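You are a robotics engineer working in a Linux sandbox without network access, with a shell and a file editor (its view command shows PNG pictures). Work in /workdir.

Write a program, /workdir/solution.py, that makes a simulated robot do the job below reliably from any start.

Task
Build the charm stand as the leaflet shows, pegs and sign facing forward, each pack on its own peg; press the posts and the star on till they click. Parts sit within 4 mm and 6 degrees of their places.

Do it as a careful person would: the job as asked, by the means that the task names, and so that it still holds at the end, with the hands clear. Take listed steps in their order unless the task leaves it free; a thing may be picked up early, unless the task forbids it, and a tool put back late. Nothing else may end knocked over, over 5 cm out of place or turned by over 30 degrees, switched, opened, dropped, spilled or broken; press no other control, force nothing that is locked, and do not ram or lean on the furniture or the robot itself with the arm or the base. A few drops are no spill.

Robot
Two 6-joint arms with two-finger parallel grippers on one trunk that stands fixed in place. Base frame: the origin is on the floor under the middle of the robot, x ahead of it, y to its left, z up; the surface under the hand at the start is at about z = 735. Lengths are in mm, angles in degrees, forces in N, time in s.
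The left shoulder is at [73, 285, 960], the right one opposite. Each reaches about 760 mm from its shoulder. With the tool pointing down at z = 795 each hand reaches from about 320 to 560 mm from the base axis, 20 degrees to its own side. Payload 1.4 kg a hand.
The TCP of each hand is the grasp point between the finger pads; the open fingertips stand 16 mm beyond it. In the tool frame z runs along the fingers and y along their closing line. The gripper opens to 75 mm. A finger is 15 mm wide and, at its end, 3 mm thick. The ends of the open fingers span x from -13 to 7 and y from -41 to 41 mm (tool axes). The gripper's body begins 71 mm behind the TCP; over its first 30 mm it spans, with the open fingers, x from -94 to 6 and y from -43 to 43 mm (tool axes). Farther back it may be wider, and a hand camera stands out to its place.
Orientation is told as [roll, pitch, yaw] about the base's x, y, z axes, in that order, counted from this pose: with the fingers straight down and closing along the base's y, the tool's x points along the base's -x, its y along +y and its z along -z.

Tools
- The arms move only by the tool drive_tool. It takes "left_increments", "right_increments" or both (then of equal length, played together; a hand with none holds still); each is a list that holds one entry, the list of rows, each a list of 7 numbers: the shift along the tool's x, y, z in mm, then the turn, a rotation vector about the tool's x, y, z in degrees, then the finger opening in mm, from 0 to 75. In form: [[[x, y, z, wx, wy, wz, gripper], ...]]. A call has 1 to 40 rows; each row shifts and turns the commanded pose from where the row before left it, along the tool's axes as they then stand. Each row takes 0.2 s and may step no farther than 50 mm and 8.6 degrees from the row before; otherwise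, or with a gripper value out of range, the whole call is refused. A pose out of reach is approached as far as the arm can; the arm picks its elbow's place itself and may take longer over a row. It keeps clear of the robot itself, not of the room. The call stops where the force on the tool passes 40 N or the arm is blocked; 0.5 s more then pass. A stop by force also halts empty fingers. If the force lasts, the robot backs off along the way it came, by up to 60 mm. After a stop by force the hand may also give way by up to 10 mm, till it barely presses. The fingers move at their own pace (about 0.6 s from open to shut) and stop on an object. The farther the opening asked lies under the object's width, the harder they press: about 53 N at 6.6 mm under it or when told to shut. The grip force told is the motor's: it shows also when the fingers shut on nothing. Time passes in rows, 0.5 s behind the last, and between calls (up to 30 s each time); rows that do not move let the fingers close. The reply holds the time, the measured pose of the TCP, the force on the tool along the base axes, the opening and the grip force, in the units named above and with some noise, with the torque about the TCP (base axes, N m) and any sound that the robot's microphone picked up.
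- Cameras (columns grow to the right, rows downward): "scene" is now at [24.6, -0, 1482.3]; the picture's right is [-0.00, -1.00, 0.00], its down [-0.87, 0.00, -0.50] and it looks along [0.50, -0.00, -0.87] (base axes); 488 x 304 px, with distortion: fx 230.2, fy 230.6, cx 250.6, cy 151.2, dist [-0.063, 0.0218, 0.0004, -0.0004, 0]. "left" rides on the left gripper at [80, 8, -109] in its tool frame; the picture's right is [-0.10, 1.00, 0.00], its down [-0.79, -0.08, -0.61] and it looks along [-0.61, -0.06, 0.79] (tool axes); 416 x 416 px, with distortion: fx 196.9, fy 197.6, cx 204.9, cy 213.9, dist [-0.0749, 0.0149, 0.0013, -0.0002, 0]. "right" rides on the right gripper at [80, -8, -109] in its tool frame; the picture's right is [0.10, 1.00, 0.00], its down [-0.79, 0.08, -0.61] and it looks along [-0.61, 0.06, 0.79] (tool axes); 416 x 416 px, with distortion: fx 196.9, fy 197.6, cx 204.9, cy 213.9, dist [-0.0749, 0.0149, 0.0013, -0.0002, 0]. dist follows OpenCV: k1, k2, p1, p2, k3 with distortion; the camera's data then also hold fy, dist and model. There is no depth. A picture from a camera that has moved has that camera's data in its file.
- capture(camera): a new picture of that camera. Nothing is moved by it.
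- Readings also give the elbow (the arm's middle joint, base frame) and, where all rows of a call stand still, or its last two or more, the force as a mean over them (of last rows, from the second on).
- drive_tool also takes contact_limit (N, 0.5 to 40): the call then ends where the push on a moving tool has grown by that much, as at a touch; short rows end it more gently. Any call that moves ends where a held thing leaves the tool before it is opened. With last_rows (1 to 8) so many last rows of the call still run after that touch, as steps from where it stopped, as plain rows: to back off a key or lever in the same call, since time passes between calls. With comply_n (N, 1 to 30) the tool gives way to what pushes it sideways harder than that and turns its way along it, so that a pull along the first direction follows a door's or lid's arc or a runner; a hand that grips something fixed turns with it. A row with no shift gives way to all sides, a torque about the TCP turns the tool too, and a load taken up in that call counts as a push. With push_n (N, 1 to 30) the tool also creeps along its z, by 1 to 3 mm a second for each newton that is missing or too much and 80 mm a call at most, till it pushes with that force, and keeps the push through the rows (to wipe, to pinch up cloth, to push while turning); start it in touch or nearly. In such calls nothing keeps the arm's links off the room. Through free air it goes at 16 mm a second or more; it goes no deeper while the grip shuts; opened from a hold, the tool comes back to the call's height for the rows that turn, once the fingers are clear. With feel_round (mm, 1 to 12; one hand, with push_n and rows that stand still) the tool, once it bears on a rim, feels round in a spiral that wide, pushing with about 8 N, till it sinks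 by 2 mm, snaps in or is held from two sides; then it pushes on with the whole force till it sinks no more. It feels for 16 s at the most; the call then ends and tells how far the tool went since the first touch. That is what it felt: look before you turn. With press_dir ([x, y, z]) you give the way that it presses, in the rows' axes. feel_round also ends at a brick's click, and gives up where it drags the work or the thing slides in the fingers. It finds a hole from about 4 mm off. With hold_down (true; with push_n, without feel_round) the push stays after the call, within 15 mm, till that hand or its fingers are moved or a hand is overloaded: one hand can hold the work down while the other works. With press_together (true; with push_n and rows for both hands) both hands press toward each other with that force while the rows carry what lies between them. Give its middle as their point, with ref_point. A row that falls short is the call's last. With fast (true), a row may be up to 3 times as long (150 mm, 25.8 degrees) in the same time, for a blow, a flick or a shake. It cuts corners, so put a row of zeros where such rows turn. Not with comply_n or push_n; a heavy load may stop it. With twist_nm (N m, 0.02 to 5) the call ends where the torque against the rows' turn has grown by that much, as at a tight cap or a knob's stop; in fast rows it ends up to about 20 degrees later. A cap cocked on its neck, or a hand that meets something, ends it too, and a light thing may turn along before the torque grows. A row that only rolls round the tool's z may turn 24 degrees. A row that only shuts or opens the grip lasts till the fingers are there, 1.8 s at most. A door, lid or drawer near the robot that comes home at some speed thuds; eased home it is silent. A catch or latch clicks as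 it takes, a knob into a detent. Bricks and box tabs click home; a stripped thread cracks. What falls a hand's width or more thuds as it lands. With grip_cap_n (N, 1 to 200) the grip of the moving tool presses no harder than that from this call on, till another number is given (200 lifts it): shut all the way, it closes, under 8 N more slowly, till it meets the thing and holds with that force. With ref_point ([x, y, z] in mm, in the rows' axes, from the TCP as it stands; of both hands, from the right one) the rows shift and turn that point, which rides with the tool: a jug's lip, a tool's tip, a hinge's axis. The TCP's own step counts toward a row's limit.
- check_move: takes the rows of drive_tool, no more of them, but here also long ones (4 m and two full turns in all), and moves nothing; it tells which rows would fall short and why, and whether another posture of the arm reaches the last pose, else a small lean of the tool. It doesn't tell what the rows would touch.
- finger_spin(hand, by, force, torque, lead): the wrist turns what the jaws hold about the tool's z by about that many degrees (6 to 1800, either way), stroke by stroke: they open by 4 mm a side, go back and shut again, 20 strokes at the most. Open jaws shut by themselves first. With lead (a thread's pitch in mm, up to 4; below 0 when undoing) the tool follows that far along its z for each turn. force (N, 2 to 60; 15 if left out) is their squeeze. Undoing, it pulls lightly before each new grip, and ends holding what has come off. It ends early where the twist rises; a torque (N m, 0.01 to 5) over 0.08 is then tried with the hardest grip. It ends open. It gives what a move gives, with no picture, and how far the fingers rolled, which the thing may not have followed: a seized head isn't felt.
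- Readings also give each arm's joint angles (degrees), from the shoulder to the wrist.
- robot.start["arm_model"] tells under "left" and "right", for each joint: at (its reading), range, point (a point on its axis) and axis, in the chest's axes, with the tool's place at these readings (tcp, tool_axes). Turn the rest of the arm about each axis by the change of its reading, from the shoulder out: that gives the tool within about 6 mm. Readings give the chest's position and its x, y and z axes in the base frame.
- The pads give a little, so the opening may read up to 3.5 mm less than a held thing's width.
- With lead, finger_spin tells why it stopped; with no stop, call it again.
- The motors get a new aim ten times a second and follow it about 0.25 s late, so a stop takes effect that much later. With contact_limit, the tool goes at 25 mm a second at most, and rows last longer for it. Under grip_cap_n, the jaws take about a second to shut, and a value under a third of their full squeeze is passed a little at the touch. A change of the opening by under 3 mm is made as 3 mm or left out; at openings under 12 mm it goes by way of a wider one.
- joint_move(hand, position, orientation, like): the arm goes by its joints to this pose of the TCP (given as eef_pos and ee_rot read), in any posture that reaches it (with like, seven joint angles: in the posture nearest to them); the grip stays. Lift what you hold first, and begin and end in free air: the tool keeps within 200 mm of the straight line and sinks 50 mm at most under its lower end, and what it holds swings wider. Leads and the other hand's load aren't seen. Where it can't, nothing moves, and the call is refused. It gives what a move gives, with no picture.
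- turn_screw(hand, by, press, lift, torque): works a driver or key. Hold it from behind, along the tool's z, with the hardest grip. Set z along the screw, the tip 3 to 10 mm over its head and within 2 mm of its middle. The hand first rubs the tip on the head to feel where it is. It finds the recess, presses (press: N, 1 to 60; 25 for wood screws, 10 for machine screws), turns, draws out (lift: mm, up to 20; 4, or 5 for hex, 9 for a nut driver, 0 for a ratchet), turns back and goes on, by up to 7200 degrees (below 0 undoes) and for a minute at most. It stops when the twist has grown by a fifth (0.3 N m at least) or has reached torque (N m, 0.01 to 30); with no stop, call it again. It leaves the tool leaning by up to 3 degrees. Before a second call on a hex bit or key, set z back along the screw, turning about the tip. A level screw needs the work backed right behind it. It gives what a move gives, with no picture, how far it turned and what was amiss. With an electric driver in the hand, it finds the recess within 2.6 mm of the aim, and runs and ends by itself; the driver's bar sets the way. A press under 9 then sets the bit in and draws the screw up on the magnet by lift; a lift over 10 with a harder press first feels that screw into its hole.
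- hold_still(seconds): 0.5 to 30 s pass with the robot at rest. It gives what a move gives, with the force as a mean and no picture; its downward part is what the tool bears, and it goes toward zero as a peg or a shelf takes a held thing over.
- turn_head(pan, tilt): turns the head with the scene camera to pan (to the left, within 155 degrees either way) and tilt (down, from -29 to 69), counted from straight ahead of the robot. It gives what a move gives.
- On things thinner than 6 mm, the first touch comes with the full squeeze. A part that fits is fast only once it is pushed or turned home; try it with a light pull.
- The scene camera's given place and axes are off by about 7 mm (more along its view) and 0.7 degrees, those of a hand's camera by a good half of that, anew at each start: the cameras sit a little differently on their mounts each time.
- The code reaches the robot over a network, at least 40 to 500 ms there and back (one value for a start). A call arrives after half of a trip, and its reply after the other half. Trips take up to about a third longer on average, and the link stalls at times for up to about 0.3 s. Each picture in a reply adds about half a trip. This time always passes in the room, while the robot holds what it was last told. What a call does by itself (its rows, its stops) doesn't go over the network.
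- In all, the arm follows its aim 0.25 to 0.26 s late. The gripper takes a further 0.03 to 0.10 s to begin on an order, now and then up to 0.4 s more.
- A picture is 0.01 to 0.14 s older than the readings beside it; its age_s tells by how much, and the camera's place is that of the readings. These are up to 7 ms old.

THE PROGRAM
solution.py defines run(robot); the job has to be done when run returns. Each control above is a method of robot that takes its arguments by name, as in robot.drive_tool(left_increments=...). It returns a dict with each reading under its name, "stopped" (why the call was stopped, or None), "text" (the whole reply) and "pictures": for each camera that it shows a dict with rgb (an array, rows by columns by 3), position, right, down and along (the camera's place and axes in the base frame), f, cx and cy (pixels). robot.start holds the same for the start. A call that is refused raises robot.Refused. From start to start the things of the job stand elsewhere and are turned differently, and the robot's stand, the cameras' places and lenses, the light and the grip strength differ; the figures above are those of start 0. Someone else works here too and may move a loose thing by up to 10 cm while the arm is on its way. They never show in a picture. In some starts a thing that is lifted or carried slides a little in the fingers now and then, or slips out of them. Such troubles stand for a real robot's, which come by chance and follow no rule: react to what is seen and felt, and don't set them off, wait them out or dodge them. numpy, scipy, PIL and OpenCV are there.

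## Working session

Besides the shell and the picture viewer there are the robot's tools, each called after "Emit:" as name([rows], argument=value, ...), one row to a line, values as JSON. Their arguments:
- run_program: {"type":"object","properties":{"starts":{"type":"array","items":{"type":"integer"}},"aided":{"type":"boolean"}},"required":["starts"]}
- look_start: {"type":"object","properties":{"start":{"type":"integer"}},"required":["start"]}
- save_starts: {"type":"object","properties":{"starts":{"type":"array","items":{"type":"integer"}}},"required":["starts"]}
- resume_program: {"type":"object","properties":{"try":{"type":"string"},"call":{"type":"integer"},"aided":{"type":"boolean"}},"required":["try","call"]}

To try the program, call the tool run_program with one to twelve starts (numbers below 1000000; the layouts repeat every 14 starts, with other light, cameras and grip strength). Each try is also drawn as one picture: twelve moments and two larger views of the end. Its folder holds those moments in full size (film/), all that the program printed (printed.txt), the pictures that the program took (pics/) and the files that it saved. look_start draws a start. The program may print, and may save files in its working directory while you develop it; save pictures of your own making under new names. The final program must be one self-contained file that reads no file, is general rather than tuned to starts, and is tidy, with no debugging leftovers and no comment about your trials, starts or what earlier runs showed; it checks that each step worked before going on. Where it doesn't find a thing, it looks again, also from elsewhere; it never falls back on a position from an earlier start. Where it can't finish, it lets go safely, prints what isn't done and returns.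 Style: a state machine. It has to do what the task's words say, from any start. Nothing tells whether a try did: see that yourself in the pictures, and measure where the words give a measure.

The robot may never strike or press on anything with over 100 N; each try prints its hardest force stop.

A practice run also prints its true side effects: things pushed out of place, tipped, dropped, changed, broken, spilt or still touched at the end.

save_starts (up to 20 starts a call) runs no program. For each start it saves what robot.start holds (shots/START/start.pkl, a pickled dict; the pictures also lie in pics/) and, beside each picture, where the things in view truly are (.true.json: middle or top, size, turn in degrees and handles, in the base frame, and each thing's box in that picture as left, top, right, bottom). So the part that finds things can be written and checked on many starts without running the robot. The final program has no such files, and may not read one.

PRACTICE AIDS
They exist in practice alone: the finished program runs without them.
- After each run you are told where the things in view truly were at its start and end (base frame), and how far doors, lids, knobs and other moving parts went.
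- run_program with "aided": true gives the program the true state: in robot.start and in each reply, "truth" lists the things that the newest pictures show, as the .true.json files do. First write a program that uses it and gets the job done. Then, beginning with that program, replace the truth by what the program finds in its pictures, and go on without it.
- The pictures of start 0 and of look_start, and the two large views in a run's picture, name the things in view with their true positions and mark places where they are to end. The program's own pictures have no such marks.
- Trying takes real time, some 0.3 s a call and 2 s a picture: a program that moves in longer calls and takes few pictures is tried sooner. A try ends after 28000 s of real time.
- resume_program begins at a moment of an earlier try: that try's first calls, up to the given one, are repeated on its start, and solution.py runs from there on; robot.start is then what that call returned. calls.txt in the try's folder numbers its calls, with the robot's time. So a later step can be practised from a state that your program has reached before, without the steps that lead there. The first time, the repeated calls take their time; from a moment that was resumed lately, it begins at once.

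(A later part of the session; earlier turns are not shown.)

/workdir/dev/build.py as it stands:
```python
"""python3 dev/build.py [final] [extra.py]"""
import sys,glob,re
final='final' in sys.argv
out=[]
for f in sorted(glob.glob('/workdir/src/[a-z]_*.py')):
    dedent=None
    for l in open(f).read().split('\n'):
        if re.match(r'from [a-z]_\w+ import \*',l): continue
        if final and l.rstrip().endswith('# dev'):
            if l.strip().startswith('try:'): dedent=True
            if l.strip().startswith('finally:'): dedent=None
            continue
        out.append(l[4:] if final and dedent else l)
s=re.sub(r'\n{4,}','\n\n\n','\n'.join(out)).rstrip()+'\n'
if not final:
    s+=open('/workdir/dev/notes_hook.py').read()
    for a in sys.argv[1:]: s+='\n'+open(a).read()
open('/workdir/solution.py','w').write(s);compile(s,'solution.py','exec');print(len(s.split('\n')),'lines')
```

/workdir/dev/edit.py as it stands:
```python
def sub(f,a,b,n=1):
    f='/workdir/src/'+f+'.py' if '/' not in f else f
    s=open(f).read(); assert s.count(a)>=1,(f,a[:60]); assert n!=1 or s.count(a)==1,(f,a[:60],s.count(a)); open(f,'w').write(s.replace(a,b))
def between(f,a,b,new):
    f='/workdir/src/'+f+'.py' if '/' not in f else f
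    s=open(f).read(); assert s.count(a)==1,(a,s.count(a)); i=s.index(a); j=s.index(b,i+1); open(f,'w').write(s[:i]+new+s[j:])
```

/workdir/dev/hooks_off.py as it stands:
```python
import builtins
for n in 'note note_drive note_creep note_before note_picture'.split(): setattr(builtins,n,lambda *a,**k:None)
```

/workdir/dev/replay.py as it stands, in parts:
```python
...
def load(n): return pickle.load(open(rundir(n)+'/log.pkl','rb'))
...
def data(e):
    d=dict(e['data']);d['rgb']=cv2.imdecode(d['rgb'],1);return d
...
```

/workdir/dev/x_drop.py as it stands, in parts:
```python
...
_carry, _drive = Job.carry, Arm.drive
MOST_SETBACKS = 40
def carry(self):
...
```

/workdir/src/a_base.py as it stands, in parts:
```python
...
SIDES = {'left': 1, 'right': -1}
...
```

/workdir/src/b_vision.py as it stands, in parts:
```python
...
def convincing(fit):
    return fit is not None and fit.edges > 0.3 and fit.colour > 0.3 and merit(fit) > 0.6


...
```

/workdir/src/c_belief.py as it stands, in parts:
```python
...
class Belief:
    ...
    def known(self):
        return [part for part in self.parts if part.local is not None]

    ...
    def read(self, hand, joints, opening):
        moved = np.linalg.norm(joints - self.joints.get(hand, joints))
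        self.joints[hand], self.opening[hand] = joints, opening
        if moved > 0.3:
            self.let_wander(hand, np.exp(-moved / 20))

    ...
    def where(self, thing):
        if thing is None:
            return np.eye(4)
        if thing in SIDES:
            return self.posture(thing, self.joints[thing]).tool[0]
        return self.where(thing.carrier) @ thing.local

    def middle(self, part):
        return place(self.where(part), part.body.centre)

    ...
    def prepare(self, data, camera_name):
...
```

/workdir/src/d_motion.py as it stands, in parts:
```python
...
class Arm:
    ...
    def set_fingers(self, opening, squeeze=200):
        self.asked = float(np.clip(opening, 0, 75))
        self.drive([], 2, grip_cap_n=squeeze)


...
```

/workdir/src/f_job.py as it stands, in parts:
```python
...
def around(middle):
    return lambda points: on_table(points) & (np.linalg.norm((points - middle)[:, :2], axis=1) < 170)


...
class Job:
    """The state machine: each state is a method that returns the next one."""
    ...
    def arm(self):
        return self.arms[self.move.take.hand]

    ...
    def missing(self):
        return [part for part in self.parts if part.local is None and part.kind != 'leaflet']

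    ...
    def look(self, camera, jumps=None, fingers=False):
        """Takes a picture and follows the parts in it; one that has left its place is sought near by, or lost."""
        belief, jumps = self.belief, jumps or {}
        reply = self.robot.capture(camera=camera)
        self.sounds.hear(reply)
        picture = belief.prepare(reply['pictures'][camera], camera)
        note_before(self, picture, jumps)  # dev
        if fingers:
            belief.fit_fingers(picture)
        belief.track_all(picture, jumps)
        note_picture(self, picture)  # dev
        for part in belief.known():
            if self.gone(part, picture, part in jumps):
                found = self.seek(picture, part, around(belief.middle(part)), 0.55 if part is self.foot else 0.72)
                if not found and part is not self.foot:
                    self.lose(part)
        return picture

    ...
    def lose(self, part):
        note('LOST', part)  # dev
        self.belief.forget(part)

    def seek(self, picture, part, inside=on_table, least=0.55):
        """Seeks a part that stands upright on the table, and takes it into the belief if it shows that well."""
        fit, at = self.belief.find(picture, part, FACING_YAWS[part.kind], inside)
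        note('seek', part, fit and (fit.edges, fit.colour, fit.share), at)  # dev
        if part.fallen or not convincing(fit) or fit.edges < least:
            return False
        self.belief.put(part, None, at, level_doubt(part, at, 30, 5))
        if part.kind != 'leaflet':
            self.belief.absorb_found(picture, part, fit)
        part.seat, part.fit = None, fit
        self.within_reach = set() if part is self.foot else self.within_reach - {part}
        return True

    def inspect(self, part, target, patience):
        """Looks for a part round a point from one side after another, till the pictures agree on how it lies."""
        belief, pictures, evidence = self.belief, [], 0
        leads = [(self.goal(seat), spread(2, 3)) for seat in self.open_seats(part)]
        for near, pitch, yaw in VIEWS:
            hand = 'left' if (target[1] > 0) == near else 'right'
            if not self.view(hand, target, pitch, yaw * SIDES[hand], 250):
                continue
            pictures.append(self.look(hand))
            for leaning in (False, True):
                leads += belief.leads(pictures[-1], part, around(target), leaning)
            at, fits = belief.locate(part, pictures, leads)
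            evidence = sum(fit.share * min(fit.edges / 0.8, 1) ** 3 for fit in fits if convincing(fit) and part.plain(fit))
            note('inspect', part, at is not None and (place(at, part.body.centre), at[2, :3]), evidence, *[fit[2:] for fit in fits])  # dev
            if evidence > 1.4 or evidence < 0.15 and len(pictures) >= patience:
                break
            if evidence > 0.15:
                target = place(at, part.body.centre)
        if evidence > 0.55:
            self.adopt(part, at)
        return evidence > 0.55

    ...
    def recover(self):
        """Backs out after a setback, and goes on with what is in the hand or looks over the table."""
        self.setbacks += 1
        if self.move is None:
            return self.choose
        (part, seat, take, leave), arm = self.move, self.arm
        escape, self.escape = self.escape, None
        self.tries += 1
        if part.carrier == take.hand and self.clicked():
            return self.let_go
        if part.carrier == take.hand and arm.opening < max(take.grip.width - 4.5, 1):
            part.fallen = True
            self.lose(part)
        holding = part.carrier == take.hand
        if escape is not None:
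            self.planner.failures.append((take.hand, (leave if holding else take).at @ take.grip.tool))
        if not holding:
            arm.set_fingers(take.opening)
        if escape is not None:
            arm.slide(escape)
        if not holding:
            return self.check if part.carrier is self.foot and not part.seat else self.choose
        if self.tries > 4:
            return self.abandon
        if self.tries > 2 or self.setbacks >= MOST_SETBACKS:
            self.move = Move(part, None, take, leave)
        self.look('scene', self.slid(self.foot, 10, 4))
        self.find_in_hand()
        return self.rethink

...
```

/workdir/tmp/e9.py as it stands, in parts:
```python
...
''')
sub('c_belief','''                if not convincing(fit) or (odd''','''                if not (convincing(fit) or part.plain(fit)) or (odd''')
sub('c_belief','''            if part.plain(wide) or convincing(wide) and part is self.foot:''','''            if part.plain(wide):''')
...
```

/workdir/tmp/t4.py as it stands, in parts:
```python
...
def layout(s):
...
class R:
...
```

```bash
cd /workdir && cat > tmp/e10.py <<'E'
import sys,re;sys.path.insert(0,'dev')
from edit import *
sub('f_job','''        if not holding:
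            arm.set_fingers(take.opening)
''','''        if not holding and arm.asked < take.grip.width:
            arm.set_fingers(take.opening)
''')
sub('f_job','''        if part.fallen or not convincing(fit) or''','''        if not convincing(fit) or''')
sub('f_job','''                found = self.seek(picture, part, around(belief.middle(part)), 0.55 if part is self.foot else 0.72)
                if not found and part is not self.foot:
                    self.lose(part)
''','''                if part is self.foot:
                    self.seek(picture, part, around(belief.middle(part)))
                elif part.fallen or not self.seek(picture, part, around(belief.middle(part)), 0.75):
                    self.lose(part)
''')
sub('f_job','''            pictures.append(self.look(hand))
''','''            pictures.append(self.look(hand))
            if part is self.foot:
                return self.seek(pictures[0], part)
''')
E
python3 tmp/e10.py; cat > tmp/t8.py <<'E'
"""initial finding on the saved starts"""
import sys;sys.path.insert(0,'tmp')
from t4 import *
for s in eval(sys.argv[1]):
    r=R(s);J=Job(r);B=J.belief;pic=B.prepare(r.start['pictures']['scene'],'scene');t0=time.time()
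    for p in J.parts: J.seek(pic,p)
    T=layout(s%14);bad=[]
    for p in B.known():
        if p.kind=='leaflet': continue
        d=min([np.linalg.norm(M[:2,3]-B.where(p)[:2,3]) for k,M,n in T if k==p.kind and (k!='pack' or p.colour in n)]+[999])
        if d>28: bad.append('%s %d e%.2f c%.2f'%(p,d,p.fit.edges,p.fit.colour))
    print(s,'%ds'%(time.time()-t0),'miss',len(J.missing()),'BAD' if bad else '',*bad,end='; ',flush=True)
E
(timeout 550 python3 tmp/t8.py "range(0,34,2)" > tmp/o1 2>&1 & timeout 550 python3 tmp/t8.py "range(1,34,2)" > tmp/o2 2>&1; wait); cat tmp/o1; echo; cat tmp/o2
```

```text
0 16s miss 3 BAD post 35 e0.83 c0.97 post 30 e0.90 c0.95; 2 12s miss 4 BAD foot 304 e0.69 c0.71; 4 20s miss 0 ; 6 11s miss 5 BAD post 249 e0.64 c1.00; 8 15s miss 2 BAD foot 426 e0.57 c0.45; 10 16s miss 1 BAD foot 332 e0.61 c0.56; 12 18s miss 0 ; 14 12s miss 2 BAD foot 40 e0.64 c0.69 blue pack 31 e0.83 c0.91 post 28 e0.81 c0.98 post 31 e0.81 c0.90 post 40 e0.81 c0.90 post 29 e0.80 c0.94; 16 16s miss 4 BAD foot 275 e0.71 c0.80; 18 13s miss 5 BAD post 38 e0.58 c0.87; 20 13s miss 5 ; 22 13s miss 6 BAD rail 73 e0.81 c1.00; 24 17s miss 0 BAD post 28 e0.83 c0.97; 26 16s miss 8 BAD rail 349 e0.56 c1.00; 28 13s miss 3 BAD rail 562 e0.56 c0.99; 30 17s miss 2 BAD foot 265 e0.70 c0.72; 32 13s miss 1 ; 
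1 18s miss 4 ; 3 13s miss 6 BAD rail 454 e0.58 c1.00 star 222 e0.61 c0.69; 5 14s miss 2 ; 7 13s miss 5 BAD rail 534 e0.57 c0.89 rail 70 e0.63 c0.83; 9 11s miss 5 BAD pink pack 93 e0.88 c0.50; 11 15s miss 5 BAD foot 404 e0.67 c0.70 rail 353 e0.61 c1.00; 13 8s miss 7 BAD pink pack 67 e0.60 c0.89 post 112 e0.71 c0.51; 15 14s miss 7 BAD rail 365 e0.62 c0.99; 17 14s miss 2 ; 19 15s miss 2 BAD rail 350 e0.63 c1.00; 21 14s miss 3 BAD foot 37 e0.74 c1.00 rail 279 e0.57 c0.92 pink pack 28 e0.78 c1.00 post 33 e0.77 c0.97 star 151 e0.65 c0.49; 23 13s miss 7 ; 25 17s miss 1 BAD foot 367 e0.66 c0.60 star 118 e0.57 c0.46; 27 9s miss 7 BAD foot 126 e0.63 c0.47 post 29 e0.77 c0.93; 29 16s miss 3 BAD rail 392 e0.64 c1.00; 31 18s miss 0 ; 33 17s miss 4 ; 
```

```bash
cd /workdir && ls -d runs/*/log.pkl | sed 's/runs.//; s/.log.pkl//' | tr '\n' ' '; cat > tmp/t8.py <<'E'
"""initial finding on logged first scene pictures"""
import sys;sys.path[:0]=['tmp','dev']
from replay import *
from t4 import R,layout
import time
for run in sys.argv[1:]:
    s=int(run.split(':')[1]);e=next(e for e in load(run) if e.get('kind')=='pic' and e['camera']=='scene')
    J=Job(R(s%14));B=J.belief
    for h in SIDES: B.read(h,e['before']['joints'][h],75)
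    pic=B.prepare(data(e),'scene');t0=time.time()
    for p in J.parts: J.seek(pic,p)
    T=layout(s%14);bad=[]
    for p in B.known():
        if p.kind=='leaflet': continue
        d=min([np.linalg.norm(M[:2,3]-B.where(p)[:2,3]) for k,M,n in T if k==p.kind and (k!='pack' or p.colour in n)]+[999])
        if d>40: bad.append('%s %d e%.2f c%.2f'%(p,d,p.fit.edges,p.fit.colour))
    print(run,'%ds'%(time.time()-t0),'miss',[str(p) for p in J.missing()],'BAD' if bad else '',*bad,'min %.2f'%min(p.fit.edges for p in B.known()),end='; ',flush=True)
E
python3 tmp/t8.py 19:1 19:2 19:5 20:3 20:4 20:6 20:8 18:0
```

```text
003_start0 004_start0 005_start0 005_start13 005_start3 006_start0 007_start0 010_start12 011_start12 013_start0 013_start12 013_start5 013_start7 019_start1 019_start2 019_start5 020_start3 020_start4 020_start6 020_start8 19:1 14s miss []  min 0.68; 19:2 13s miss []  min 0.64; 19:5 15s miss []  min 0.67; 20:3 15s miss []  min 0.70; 20:4 14s miss []  min 0.70; 20:6 13s miss []  min 0.67; 20:8 14s miss []  min 0.65; Traceback (most recent call last):
  File "/workdir/tmp/t8.py", line 7, in <module>
    s=int(run.split(':')[1]);e=next(e for e in load(run) if e.get('kind')=='pic' and e['camera']=='scene')
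                                               ~~~~^^^^^
  File "/workdir/dev/replay.py", line 7, in load
    def load(n): return pickle.load(open(rundir(n)+'/log.pkl','rb'))
                                    ~~~~^^^^^^^^^^^^^^^^^^^^^^^^^^^
FileNotFoundError: [Errno 2] No such file or directory: '/workdir/runs/018_start0/log.pkl'
```

```bash
cd /workdir && (timeout 500 python3 tmp/t4.py "range(0,7)" > tmp/o1 2>&1 & timeout 500 python3 tmp/t4.py "range(7,14)" > tmp/o2 2>&1; wait); cat tmp/o1 tmp/o2 | sed -E 's/RELAY ([a-z]+( pack)?@[0-9]+)[^|]*/R:\1 /g' | cut -c1-200; sed -i "s/^DROP = .*/DROP = {'post': .15, 'rail': .2, 'pack': .3, 'sign': .4, 'star': .4}/; s/^MOST_SETBACKS = 40/MOST_SETBACKS = 40/" dev/x_drop.py; python3 dev/build.py dev/x_drop.py
```

```text
0 40s built 14 missing [] R:yellow pack@4 | R:red pack@5 | R:green pack@11 | sign l w5 p52 y-7 c3.1>c5.3
1 32s built 14 missing [] R:yellow pack@5 | R:pink pack@11 
2 36s built 14 missing [] R:yellow pack@4 | R:red pack@5 
3 27s built 14 missing [] R:star@0 | R:yellow pack@5 
4 41s built 14 missing [] R:star@0 | R:yellow pack@5 | R:pink pack@11 | sign l w5 p52 y26 c3.1>c4.5
5 28s built 14 missing [] sign l w5 p45 y-3 c3.3>c5.1
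6 21s built 14 missing [] 
7 37s built 14 missing [] R:star@0 | R:red pack@5 | R:post@6 | sign l w5 p52 y5 c3.1>c4.7
8 26s built 14 missing [] sign l w5 p45 y-5 c3.3>c5.1
9 28s built 14 missing [] sign l w5 p52 y26 c3.1>c4.5
10 32s built 14 missing [] R:yellow pack@5 | sign l w5 p52 y-4 c3.1>c5.3
11 39s built 14 missing [] R:green pack@10 | R:pink pack@11 | R:star@13 
12 25s built 14 missing [] 
13 28s built 14 missing [] R:star@0 | sign l w5 p37 y11 c3.6>c4.7
2523 lines
```

Emit:
run_program(starts=[17,18,20,22,23,27], aided=true)

```text
start 17: the program crashed; ended at 229 s after 86 calls; force stops 0; side effects: stand post1 is still touched; picture: runs/021_start17/film.png
truly, at the start (base frame, mm): peg rail middle [300.0, 262.0, 742.0], turned -103.0 degrees; red bear pack middle [605.0, -186.0, 768.0], turned -84.0 degrees; yellow bear pack middle [308.0, -210.0, 768.0], turned -82.0 degrees; blue bear pack middle [535.0, -348.0, 768.0], turned -79.0 degrees; peg rail middle [449.0, 282.0, 742.0], turned -98.0 degrees; pink heart pack middle [337.0, -289.0, 768.0], turned -118.0 degrees; purple heart pack middle [446.0, -304.0, 768.0], turned -89.0 degrees; green heart pack middle [396.0, -332.0, 768.0], turned -86.0 degrees; header sign middle [605.0, 211.0, 757.0], turned -84.0 degrees; square post middle [534.0, -196.0, 782.0], turned -93.0 degrees; square post middle [576.0, -274.0, 782.0], turned -101.0 degrees; square post middle [578.0, -330.0, 782.0], turned -108.0 degrees; square post middle [572.0, -404.0, 782.0], turned -92.0 degrees; star topper middle [595.0, -5.0, 754.0], turned -66.0 degrees; stand foot middle [433.0, 0.0, 751.0], turned -90.0 degrees
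truly, at the end (base frame, mm): peg rail middle [300.0, 262.0, 742.0], turned -103.0 degrees; red bear pack middle [605.0, -186.0, 768.0], turned -84.0 degrees; yellow bear pack middle [308.0, -210.0, 768.0], turned -82.0 degrees; blue bear pack middle [535.0, -348.0, 768.0], turned -79.0 degrees; peg rail middle [449.0, 282.0, 742.0], turned -98.0 degrees; purple heart pack middle [446.0, -304.0, 768.0], turned -89.0 degrees; green heart pack middle [396.0, -332.0, 768.0], turned -86.0 degrees; header sign middle [605.0, 211.0, 757.0], turned -84.0 degrees; square post middle [534.0, -196.0, 782.0], turned -93.0 degrees; square post middle [454.0, 110.0, 831.0], turned -1.0 degrees; square post middle [578.0, -330.0, 782.0], turned -108.0 degrees; square post middle [572.0, -404.0, 782.0], turned -92.0 degrees; star topper middle [598.0, -42.0, 754.0], turned -50.0 degrees; stand foot middle [433.0, 0.0, 751.0], turned -90.0 degrees; leaflet middle [775.0, -27.0, 868.0], turned -80.0 degrees
Setback: the star does not lie as it seemed.
Traceback (most recent call last):
  File "solution.py", line 2421, in run
    Job(robot).run()
    ~~~~~~~~~~~~~~^^
  File "solution.py", line 2409, in run
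    state = state()
  File "solution.py", line 2204, in fit_on
    self.line_up(turns_about(Z, [137.5 * peck])[0] @ X * 0.45 * max(peck - 1, 0) ** 0.5 + (depth + 3) * Z, -Z)
    ~~~~~~~~~~~~^^^^^^^^^^^^^^^^^^^^^^^^^^^^^^^^^^^^^^^^^^^^^^^^^^^^^^^^^^^^^^^^^^^^^^^^^^^^^^^^^^^^^^^^^^^^^^
  File "solution.py", line 2179, in line_up
    _, points, within, _ = JOINTS[part.kind]
    ^^^^^^^^^^^^^^^^^^^^
ValueError: too many values to unpack (expected 4)

start 18: the program ran to its end; ended at 19 s after 85 calls; force stops 0; side effects: none; picture: runs/021_start18/film.png
truly, at the start (base frame, mm): peg rail middle [397.0, 342.0, 742.0], turned -96.0 degrees; red bear pack middle [582.0, -201.0, 768.0], turned -92.0 degrees; yellow bear pack middle [474.0, -176.0, 768.0], turned -93.0 degrees; blue bear pack middle [544.0, -383.0, 768.0], turned -87.0 degrees; peg rail middle [507.0, 328.0, 742.0], turned -96.0 degrees; pink heart pack middle [282.0, -240.0, 768.0], turned -105.0 degrees; purple heart pack middle [384.0, -199.0, 768.0], turned -71.0 degrees; green heart pack middle [335.0, -311.0, 768.0], turned -52.0 degrees; header sign middle [595.0, 239.0, 757.0], turned -93.0 degrees; square post middle [607.0, -154.0, 782.0], turned -90.0 degrees; square post middle [540.0, -191.0, 782.0], turned -84.0 degrees; square post middle [438.0, -298.0, 782.0], turned -125.0 degrees; square post middle [563.0, -288.0, 782.0], turned -98.0 degrees; star topper middle [580.0, -4.0, 754.0], turned -115.0 degrees; stand foot middle [433.0, 0.0, 751.0], turned -90.0 degrees
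truly, at the end (base frame, mm): peg rail middle [397.0, 342.0, 742.0], turned -96.0 degrees; red bear pack middle [582.0, -201.0, 768.0], turned -92.0 degrees; yellow bear pack middle [474.0, -176.0, 768.0], turned -93.0 degrees; blue bear pack middle [544.0, -383.0, 768.0], turned -87.0 degrees; peg rail middle [507.0, 328.0, 742.0], turned -96.0 degrees; pink heart pack middle [282.0, -240.0, 768.0], turned -105.0 degrees; purple heart pack middle [384.0, -199.0, 768.0], turned -71.0 degrees; green heart pack middle [335.0, -311.0, 768.0], turned -52.0 degrees; header sign middle [595.0, 239.0, 757.0], turned -93.0 degrees; square post middle [607.0, -154.0, 782.0], turned -90.0 degrees; square post middle [540.0, -191.0, 782.0], turned -84.0 degrees; square post middle [438.0, -298.0, 782.0], turned -125.0 degrees; square post middle [563.0, -288.0, 782.0], turned -98.0 degrees; star topper middle [580.0, -4.0, 754.0], turned -115.0 degrees; stand foot middle [433.0, 0.0, 751.0], turned -90.0 degrees
Setback: 75.1 is not a number from 0 to 75.
Setback: 75.1 is not a number from 0 to 75.
Setback: 75.1 is not a number from 0 to 75.
Setback: 75.1 is not a number from 0 to 75.
Setback: 75.1 is not a number from 0 to 75.
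Setback: 75.1 is not a number from 0 to 75.
Setback: 75.1 is not a number from 0 to 75.
Setback: 75.1 is not a number from 0 to 75.
Setback: 75.1 is not a number from 0 to 75.
Setback: 75.1 is not a number from 0 to 75.
Setback: 75.1 is not a number from 0 to 75.
Setback: 75.1 is not a number from 0 to 75.
Setback: 75.1 is not a number from 0 to 75.
Setback: 75.1 is not a number from 0 to 75.
Setback: 75.1 is not a number from 0 to 75.
Setback: 75.1 is not a number from 0 to 75.
Setback: 75.1 is not a number from 0 to 75.
Setback: 75.1 is not a number from 0 to 75.
Setback: 75.1 is not a number from 0 to 75.
Setback: 75.1 is not a number from 0 to 75.
Setback: 75.1 is not a number from 0 to 75.
Setback: 75.1 is not a number from 0 to 75.
Setback: 75.1 is not a number from 0 to 75.
Setback: 75.1 is not a number from 0 to 75.
Setback: 75.1 is not a number from 0 to 75.
Setback: 75.1 is not a number from 0 to 75.
Setback: 75.1 is not a number from 0 to 75.
Setback: 75.1 is not a number from 0 to 75.
Setback: 75.1 is not a number from 0 to 75.
Setback: 75.1 is not a number from 0 to 75.
Setback: 75.1 is not a number from 0 to 75.
Setback: 75.1 is not a number from 0 to 75.
Setback: 75.1 is not a number from 0 to 75.
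Setback: 75.1 is not a number from 0 to 75.
Setback: 75.1 is not a number from 0 to 75.
Setback: 75.1 is not a number from 0 to 75.
Setback: 75.1 is not a number from 0 to 75.
Setback: 75.1 is not a number from 0 to 75.
Setback: 75.1 is not a number from 0 to 75.
Setback: 75.1 is not a number from 0 to 75.
Setback: 75.1 is not a number from 0 to 75.
Setback: 75.1 is not a number from 0 to 75.
Setback: 75.1 is not a number from 0 to 75.
Setback: 75.1 is not a number from 0 to 75.
Setback: 75.1 is not a number from 0 to 75.
Not done: lower left post, lower right post, lower rail, red pack, yellow pack, blue pack, upper left post, upper right post, upper rail, pink pack, purple pack, green pack, sign, star.

start 20: the program crashed; ended at 198 s after 65 calls; force stops 0; side effects: stand post3 is still touched; picture: runs/021_start20/film.png
truly, at the start (base frame, mm): peg rail middle [286.0, 187.0, 742.0], turned -79.0 degrees; red bear pack middle [554.0, -218.0, 768.0], turned -77.0 degrees; yellow bear pack middle [519.0, -138.0, 768.0], turned -93.0 degrees; blue bear pack middle [477.0, -408.0, 768.0], turned -51.0 degrees; peg rail middle [399.0, 323.0, 742.0], turned -91.0 degrees; pink heart pack middle [414.0, -243.0, 768.0], turned -100.0 degrees; purple heart pack middle [354.0, -214.0, 768.0], turned -89.0 degrees; green heart pack middle [536.0, -316.0, 768.0], turned -120.0 degrees; header sign middle [593.0, 216.0, 757.0], turned -85.0 degrees; square post middle [671.0, -57.0, 782.0], turned -54.0 degrees; square post middle [619.0, -237.0, 782.0], turned -60.0 degrees; square post middle [679.0, -227.0, 782.0], turned -61.0 degrees; square post middle [651.0, -305.0, 782.0], turned -70.0 degrees; star topper middle [605.0, -64.0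, 754.0], turned -98.0 degrees; stand foot middle [433.0, 0.0, 751.0], turned -90.0 degrees
truly, at the end (base frame, mm): peg rail middle [286.0, 187.0, 742.0], turned -79.0 degrees; yellow bear pack middle [519.0, -138.0, 768.0], turned -93.0 degrees; blue bear pack middle [477.0, -408.0, 768.0], turned -51.0 degrees; peg rail middle [399.0, 323.0, 742.0], turned -91.0 degrees; purple heart pack middle [354.0, -214.0, 768.0], turned -89.0 degrees; header sign middle [593.0, 216.0, 757.0], turned -85.0 degrees; square post middle [671.0, -57.0, 782.0], turned -54.0 degrees; square post middle [619.0, -237.0, 782.0], turned -60.0 degrees; square post middle [679.0, -227.0, 782.0], turned -61.0 degrees; square post middle [455.0, 113.0, 833.0], turned -1.0 degrees; star topper middle [605.0, -64.0, 754.0], turned -98.0 degrees; stand foot middle [433.0, 0.0, 751.0], turned -90.0 degrees; leaflet middle [806.0, 82.0, 868.0], turned -90.0 degrees
Setback: the star does not lie as it seemed.
Setback: forced drop.
Traceback (most recent call last):
  File "solution.py", line 2421, in run
    Job(robot).run()
    ~~~~~~~~~~~~~~^^
  File "solution.py", line 2409, in run
    state = state()
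  File "solution.py", line 2204, in fit_on
    self.line_up(turns_about(Z, [137.5 * peck])[0] @ X * 0.45 * max(peck - 1, 0) ** 0.5 + (depth + 3) * Z, -Z)
    ~~~~~~~~~~~~^^^^^^^^^^^^^^^^^^^^^^^^^^^^^^^^^^^^^^^^^^^^^^^^^^^^^^^^^^^^^^^^^^^^^^^^^^^^^^^^^^^^^^^^^^^^^^
  File "solution.py", line 2179, in line_up
    _, points, within, _ = JOINTS[part.kind]
    ^^^^^^^^^^^^^^^^^^^^
ValueError: too many values to unpack (expected 4)

start 22: the program crashed; ended at 145 s after 58 calls; force stops 0; side effects: stand post2 is still touched; picture: runs/021_start22/film.png
truly, at the start (base frame, mm): peg rail middle [348.0, 183.0, 742.0], turned -91.0 degrees; red bear pack middle [558.0, -249.0, 768.0], turned -61.0 degrees; yellow bear pack middle [383.0, -212.0, 768.0], turned -105.0 degrees; blue bear pack middle [512.0, -410.0, 768.0], turned -95.0 degrees; peg rail middle [520.0, 265.0, 742.0], turned -76.0 degrees; pink heart pack middle [415.0, -271.0, 768.0], turned -84.0 degrees; purple heart pack middle [501.0, -247.0, 768.0], turned -78.0 degrees; green heart pack middle [378.0, -431.0, 768.0], turned -130.0 degrees; header sign middle [634.0, 203.0, 757.0], turned -95.0 degrees; square post middle [615.0, -238.0, 782.0], turned -99.0 degrees; square post middle [621.0, -288.0, 782.0], turned -91.0 degrees; square post middle [605.0, -385.0, 782.0], turned -96.0 degrees; square post middle [484.0, -300.0, 782.0], turned -93.0 degrees; star topper middle [599.0, -158.0, 754.0], turned -101.0 degrees; stand foot middle [483.0, -50.0, 751.0], turned -90.0 degrees
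truly, at the end (base frame, mm): peg rail middle [348.0, 183.0, 742.0], turned -91.0 degrees; blue bear pack middle [512.0, -410.0, 768.0], turned -95.0 degrees; peg rail middle [520.0, 265.0, 742.0], turned -76.0 degrees; green heart pack middle [378.0, -431.0, 768.0], turned -130.0 degrees; header sign middle [634.0, 203.0, 757.0], turned -95.0 degrees; square post middle [615.0, -238.0, 782.0], turned -99.0 degrees; square post middle [621.0, -288.0, 782.0], turned -91.0 degrees; square post middle [504.0, 62.0, 833.0], turned -90.0 degrees; star topper middle [332.0, -88.0, 754.0], turned -130.0 degrees; stand foot middle [483.0, -50.0, 751.0], turned -90.0 degrees; leaflet middle [805.0, -30.0, 868.0], turned -83.0 degrees
Traceback (most recent call last):
  File "solution.py", line 2421, in run
    Job(robot).run()
    ~~~~~~~~~~~~~~^^
  File "solution.py", line 2409, in run
    state = state()
  File "solution.py", line 2204, in fit_on
    self.line_up(turns_about(Z, [137.5 * peck])[0] @ X * 0.45 * max(peck - 1, 0) ** 0.5 + (depth + 3) * Z, -Z)
    ~~~~~~~~~~~~^^^^^^^^^^^^^^^^^^^^^^^^^^^^^^^^^^^^^^^^^^^^^^^^^^^^^^^^^^^^^^^^^^^^^^^^^^^^^^^^^^^^^^^^^^^^^^
  File "solution.py", line 2179, in line_up
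    _, points, within, _ = JOINTS[part.kind]
    ^^^^^^^^^^^^^^^^^^^^
ValueError: too many values to unpack (expected 4)

start 23: the program crashed; ended at 102 s after 37 calls; force stops 0; side effects: stand post1 is still touched; picture: runs/021_start23/film.png
truly, at the start (base frame, mm): peg rail middle [352.0, 286.0, 742.0], turned -125.0 degrees; red bear pack middle [452.0, -218.0, 768.0], turned -67.0 degrees; yellow bear pack middle [368.0, -225.0, 768.0], turned -125.0 degrees; blue bear pack middle [562.0, -392.0, 768.0], turned -75.0 degrees; peg rail middle [531.0, 295.0, 742.0], turned -95.0 degrees; pink heart pack middle [412.0, -298.0, 768.0], turned -61.0 degrees; purple heart pack middle [567.0, -275.0, 768.0], turned -124.0 degrees; green heart pack middle [517.0, -345.0, 768.0], turned -82.0 degrees; header sign middle [620.0, 282.0, 757.0], turned -94.0 degrees; square post middle [543.0, -148.0, 782.0], turned -76.0 degrees; square post middle [515.0, -199.0, 782.0], turned -87.0 degrees; square post middle [638.0, -214.0, 782.0], turned -71.0 degrees; square post middle [635.0, -288.0, 782.0], turned -102.0 degrees; star topper middle [598.0, -97.0, 754.0], turned -101.0 degrees; stand foot middle [433.0, 0.0, 751.0], turned -90.0 degrees
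truly, at the end (base frame, mm): peg rail middle [352.0, 286.0, 742.0], turned -125.0 degrees; blue bear pack middle [562.0, -392.0, 768.0], turned -75.0 degrees; peg rail middle [531.0, 295.0, 742.0], turned -95.0 degrees; green heart pack middle [517.0, -345.0, 768.0], turned -82.0 degrees; header sign middle [620.0, 282.0, 757.0], turned -94.0 degrees; square post middle [455.0, 112.0, 833.0], turned -90.0 degrees; square post middle [638.0, -214.0, 782.0], turned -71.0 degrees; square post middle [635.0, -288.0, 782.0], turned -102.0 degrees; star topper middle [598.0, -97.0, 754.0], turned -101.0 degrees; stand foot middle [433.0, 0.0, 751.0], turned -90.0 degrees; leaflet middle [792.0, 68.0, 868.0], turned -81.0 degrees
Traceback (most recent call last):
  File "solution.py", line 2421, in run
    Job(robot).run()
    ~~~~~~~~~~~~~~^^
  File "solution.py", line 2409, in run
    state = state()
  File "solution.py", line 2204, in fit_on
    self.line_up(turns_about(Z, [137.5 * peck])[0] @ X * 0.45 * max(peck - 1, 0) ** 0.5 + (depth + 3) * Z, -Z)
    ~~~~~~~~~~~~^^^^^^^^^^^^^^^^^^^^^^^^^^^^^^^^^^^^^^^^^^^^^^^^^^^^^^^^^^^^^^^^^^^^^^^^^^^^^^^^^^^^^^^^^^^^^^
  File "solution.py", line 2179, in line_up
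    _, points, within, _ = JOINTS[part.kind]
    ^^^^^^^^^^^^^^^^^^^^
ValueError: too many values to unpack (expected 4)

start 27: the program crashed; ended at 96 s after 36 calls; force stops 0; side effects: stand post3 is still touched; picture: runs/021_start27/film.png
truly, at the start (base frame, mm): peg rail middle [347.0, 201.0, 742.0], turned -91.0 degrees; red bear pack middle [556.0, -168.0, 768.0], turned -100.0 degrees; yellow bear pack middle [381.0, -221.0, 768.0], turned -61.0 degrees; blue bear pack middle [404.0, -355.0, 768.0], turned -65.0 degrees; peg rail middle [495.0, 312.0, 742.0], turned -91.0 degrees; pink heart pack middle [450.0, -284.0, 768.0], turned -55.0 degrees; purple heart pack middle [453.0, -175.0, 768.0], turned -86.0 degrees; green heart pack middle [351.0, -349.0, 768.0], turned -57.0 degrees; header sign middle [657.0, 323.0, 757.0], turned -79.0 degrees; square post middle [666.0, -168.0, 782.0], turned -76.0 degrees; square post middle [489.0, -225.0, 782.0], turned -97.0 degrees; square post middle [698.0, -265.0, 782.0], turned -54.0 degrees; square post middle [567.0, -271.0, 782.0], turned -113.0 degrees; star topper middle [679.0, -78.0, 754.0], turned -76.0 degrees; stand foot middle [483.0, 0.0, 751.0], turned -90.0 degrees
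truly, at the end (base frame, mm): peg rail middle [347.0, 201.0, 742.0], turned -91.0 degrees; blue bear pack middle [404.0, -355.0, 768.0], turned -65.0 degrees; peg rail middle [495.0, 312.0, 742.0], turned -91.0 degrees; pink heart pack middle [450.0, -284.0, 768.0], turned -55.0 degrees; purple heart pack middle [453.0, -175.0, 768.0], turned -86.0 degrees; green heart pack middle [351.0, -349.0, 768.0], turned -57.0 degrees; header sign middle [657.0, 323.0, 757.0], turned -79.0 degrees; square post middle [666.0, -168.0, 782.0], turned -76.0 degrees; square post middle [698.0, -265.0, 782.0], turned -54.0 degrees; square post middle [503.0, 113.0, 832.0], turned -179.0 degrees; star topper middle [679.0, -78.0, 754.0], turned -76.0 degrees; stand foot middle [483.0, 0.0, 751.0], turned -90.0 degrees; leaflet middle [812.0, 139.0, 868.0], turned -92.0 degrees
Traceback (most recent call last):
  File "solution.py", line 2421, in run
    Job(robot).run()
    ~~~~~~~~~~~~~~^^
  File "solution.py", line 2409, in run
    state = state()
  File "solution.py", line 2204, in fit_on
    self.line_up(turns_about(Z, [137.5 * peck])[0] @ X * 0.45 * max(peck - 1, 0) ** 0.5 + (depth + 3) * Z, -Z)
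    ~~~~~~~~~~~~^^^^^^^^^^^^^^^^^^^^^^^^^^^^^^^^^^^^^^^^^^^^^^^^^^^^^^^^^^^^^^^^^^^^^^^^^^^^^^^^^^^^^^^^^^^^^^
  File "solution.py", line 2179, in line_up
    _, points, within, _ = JOINTS[part.kind]
    ^^^^^^^^^^^^^^^^^^^^
ValueError: too many values to unpack (expected 4)
```

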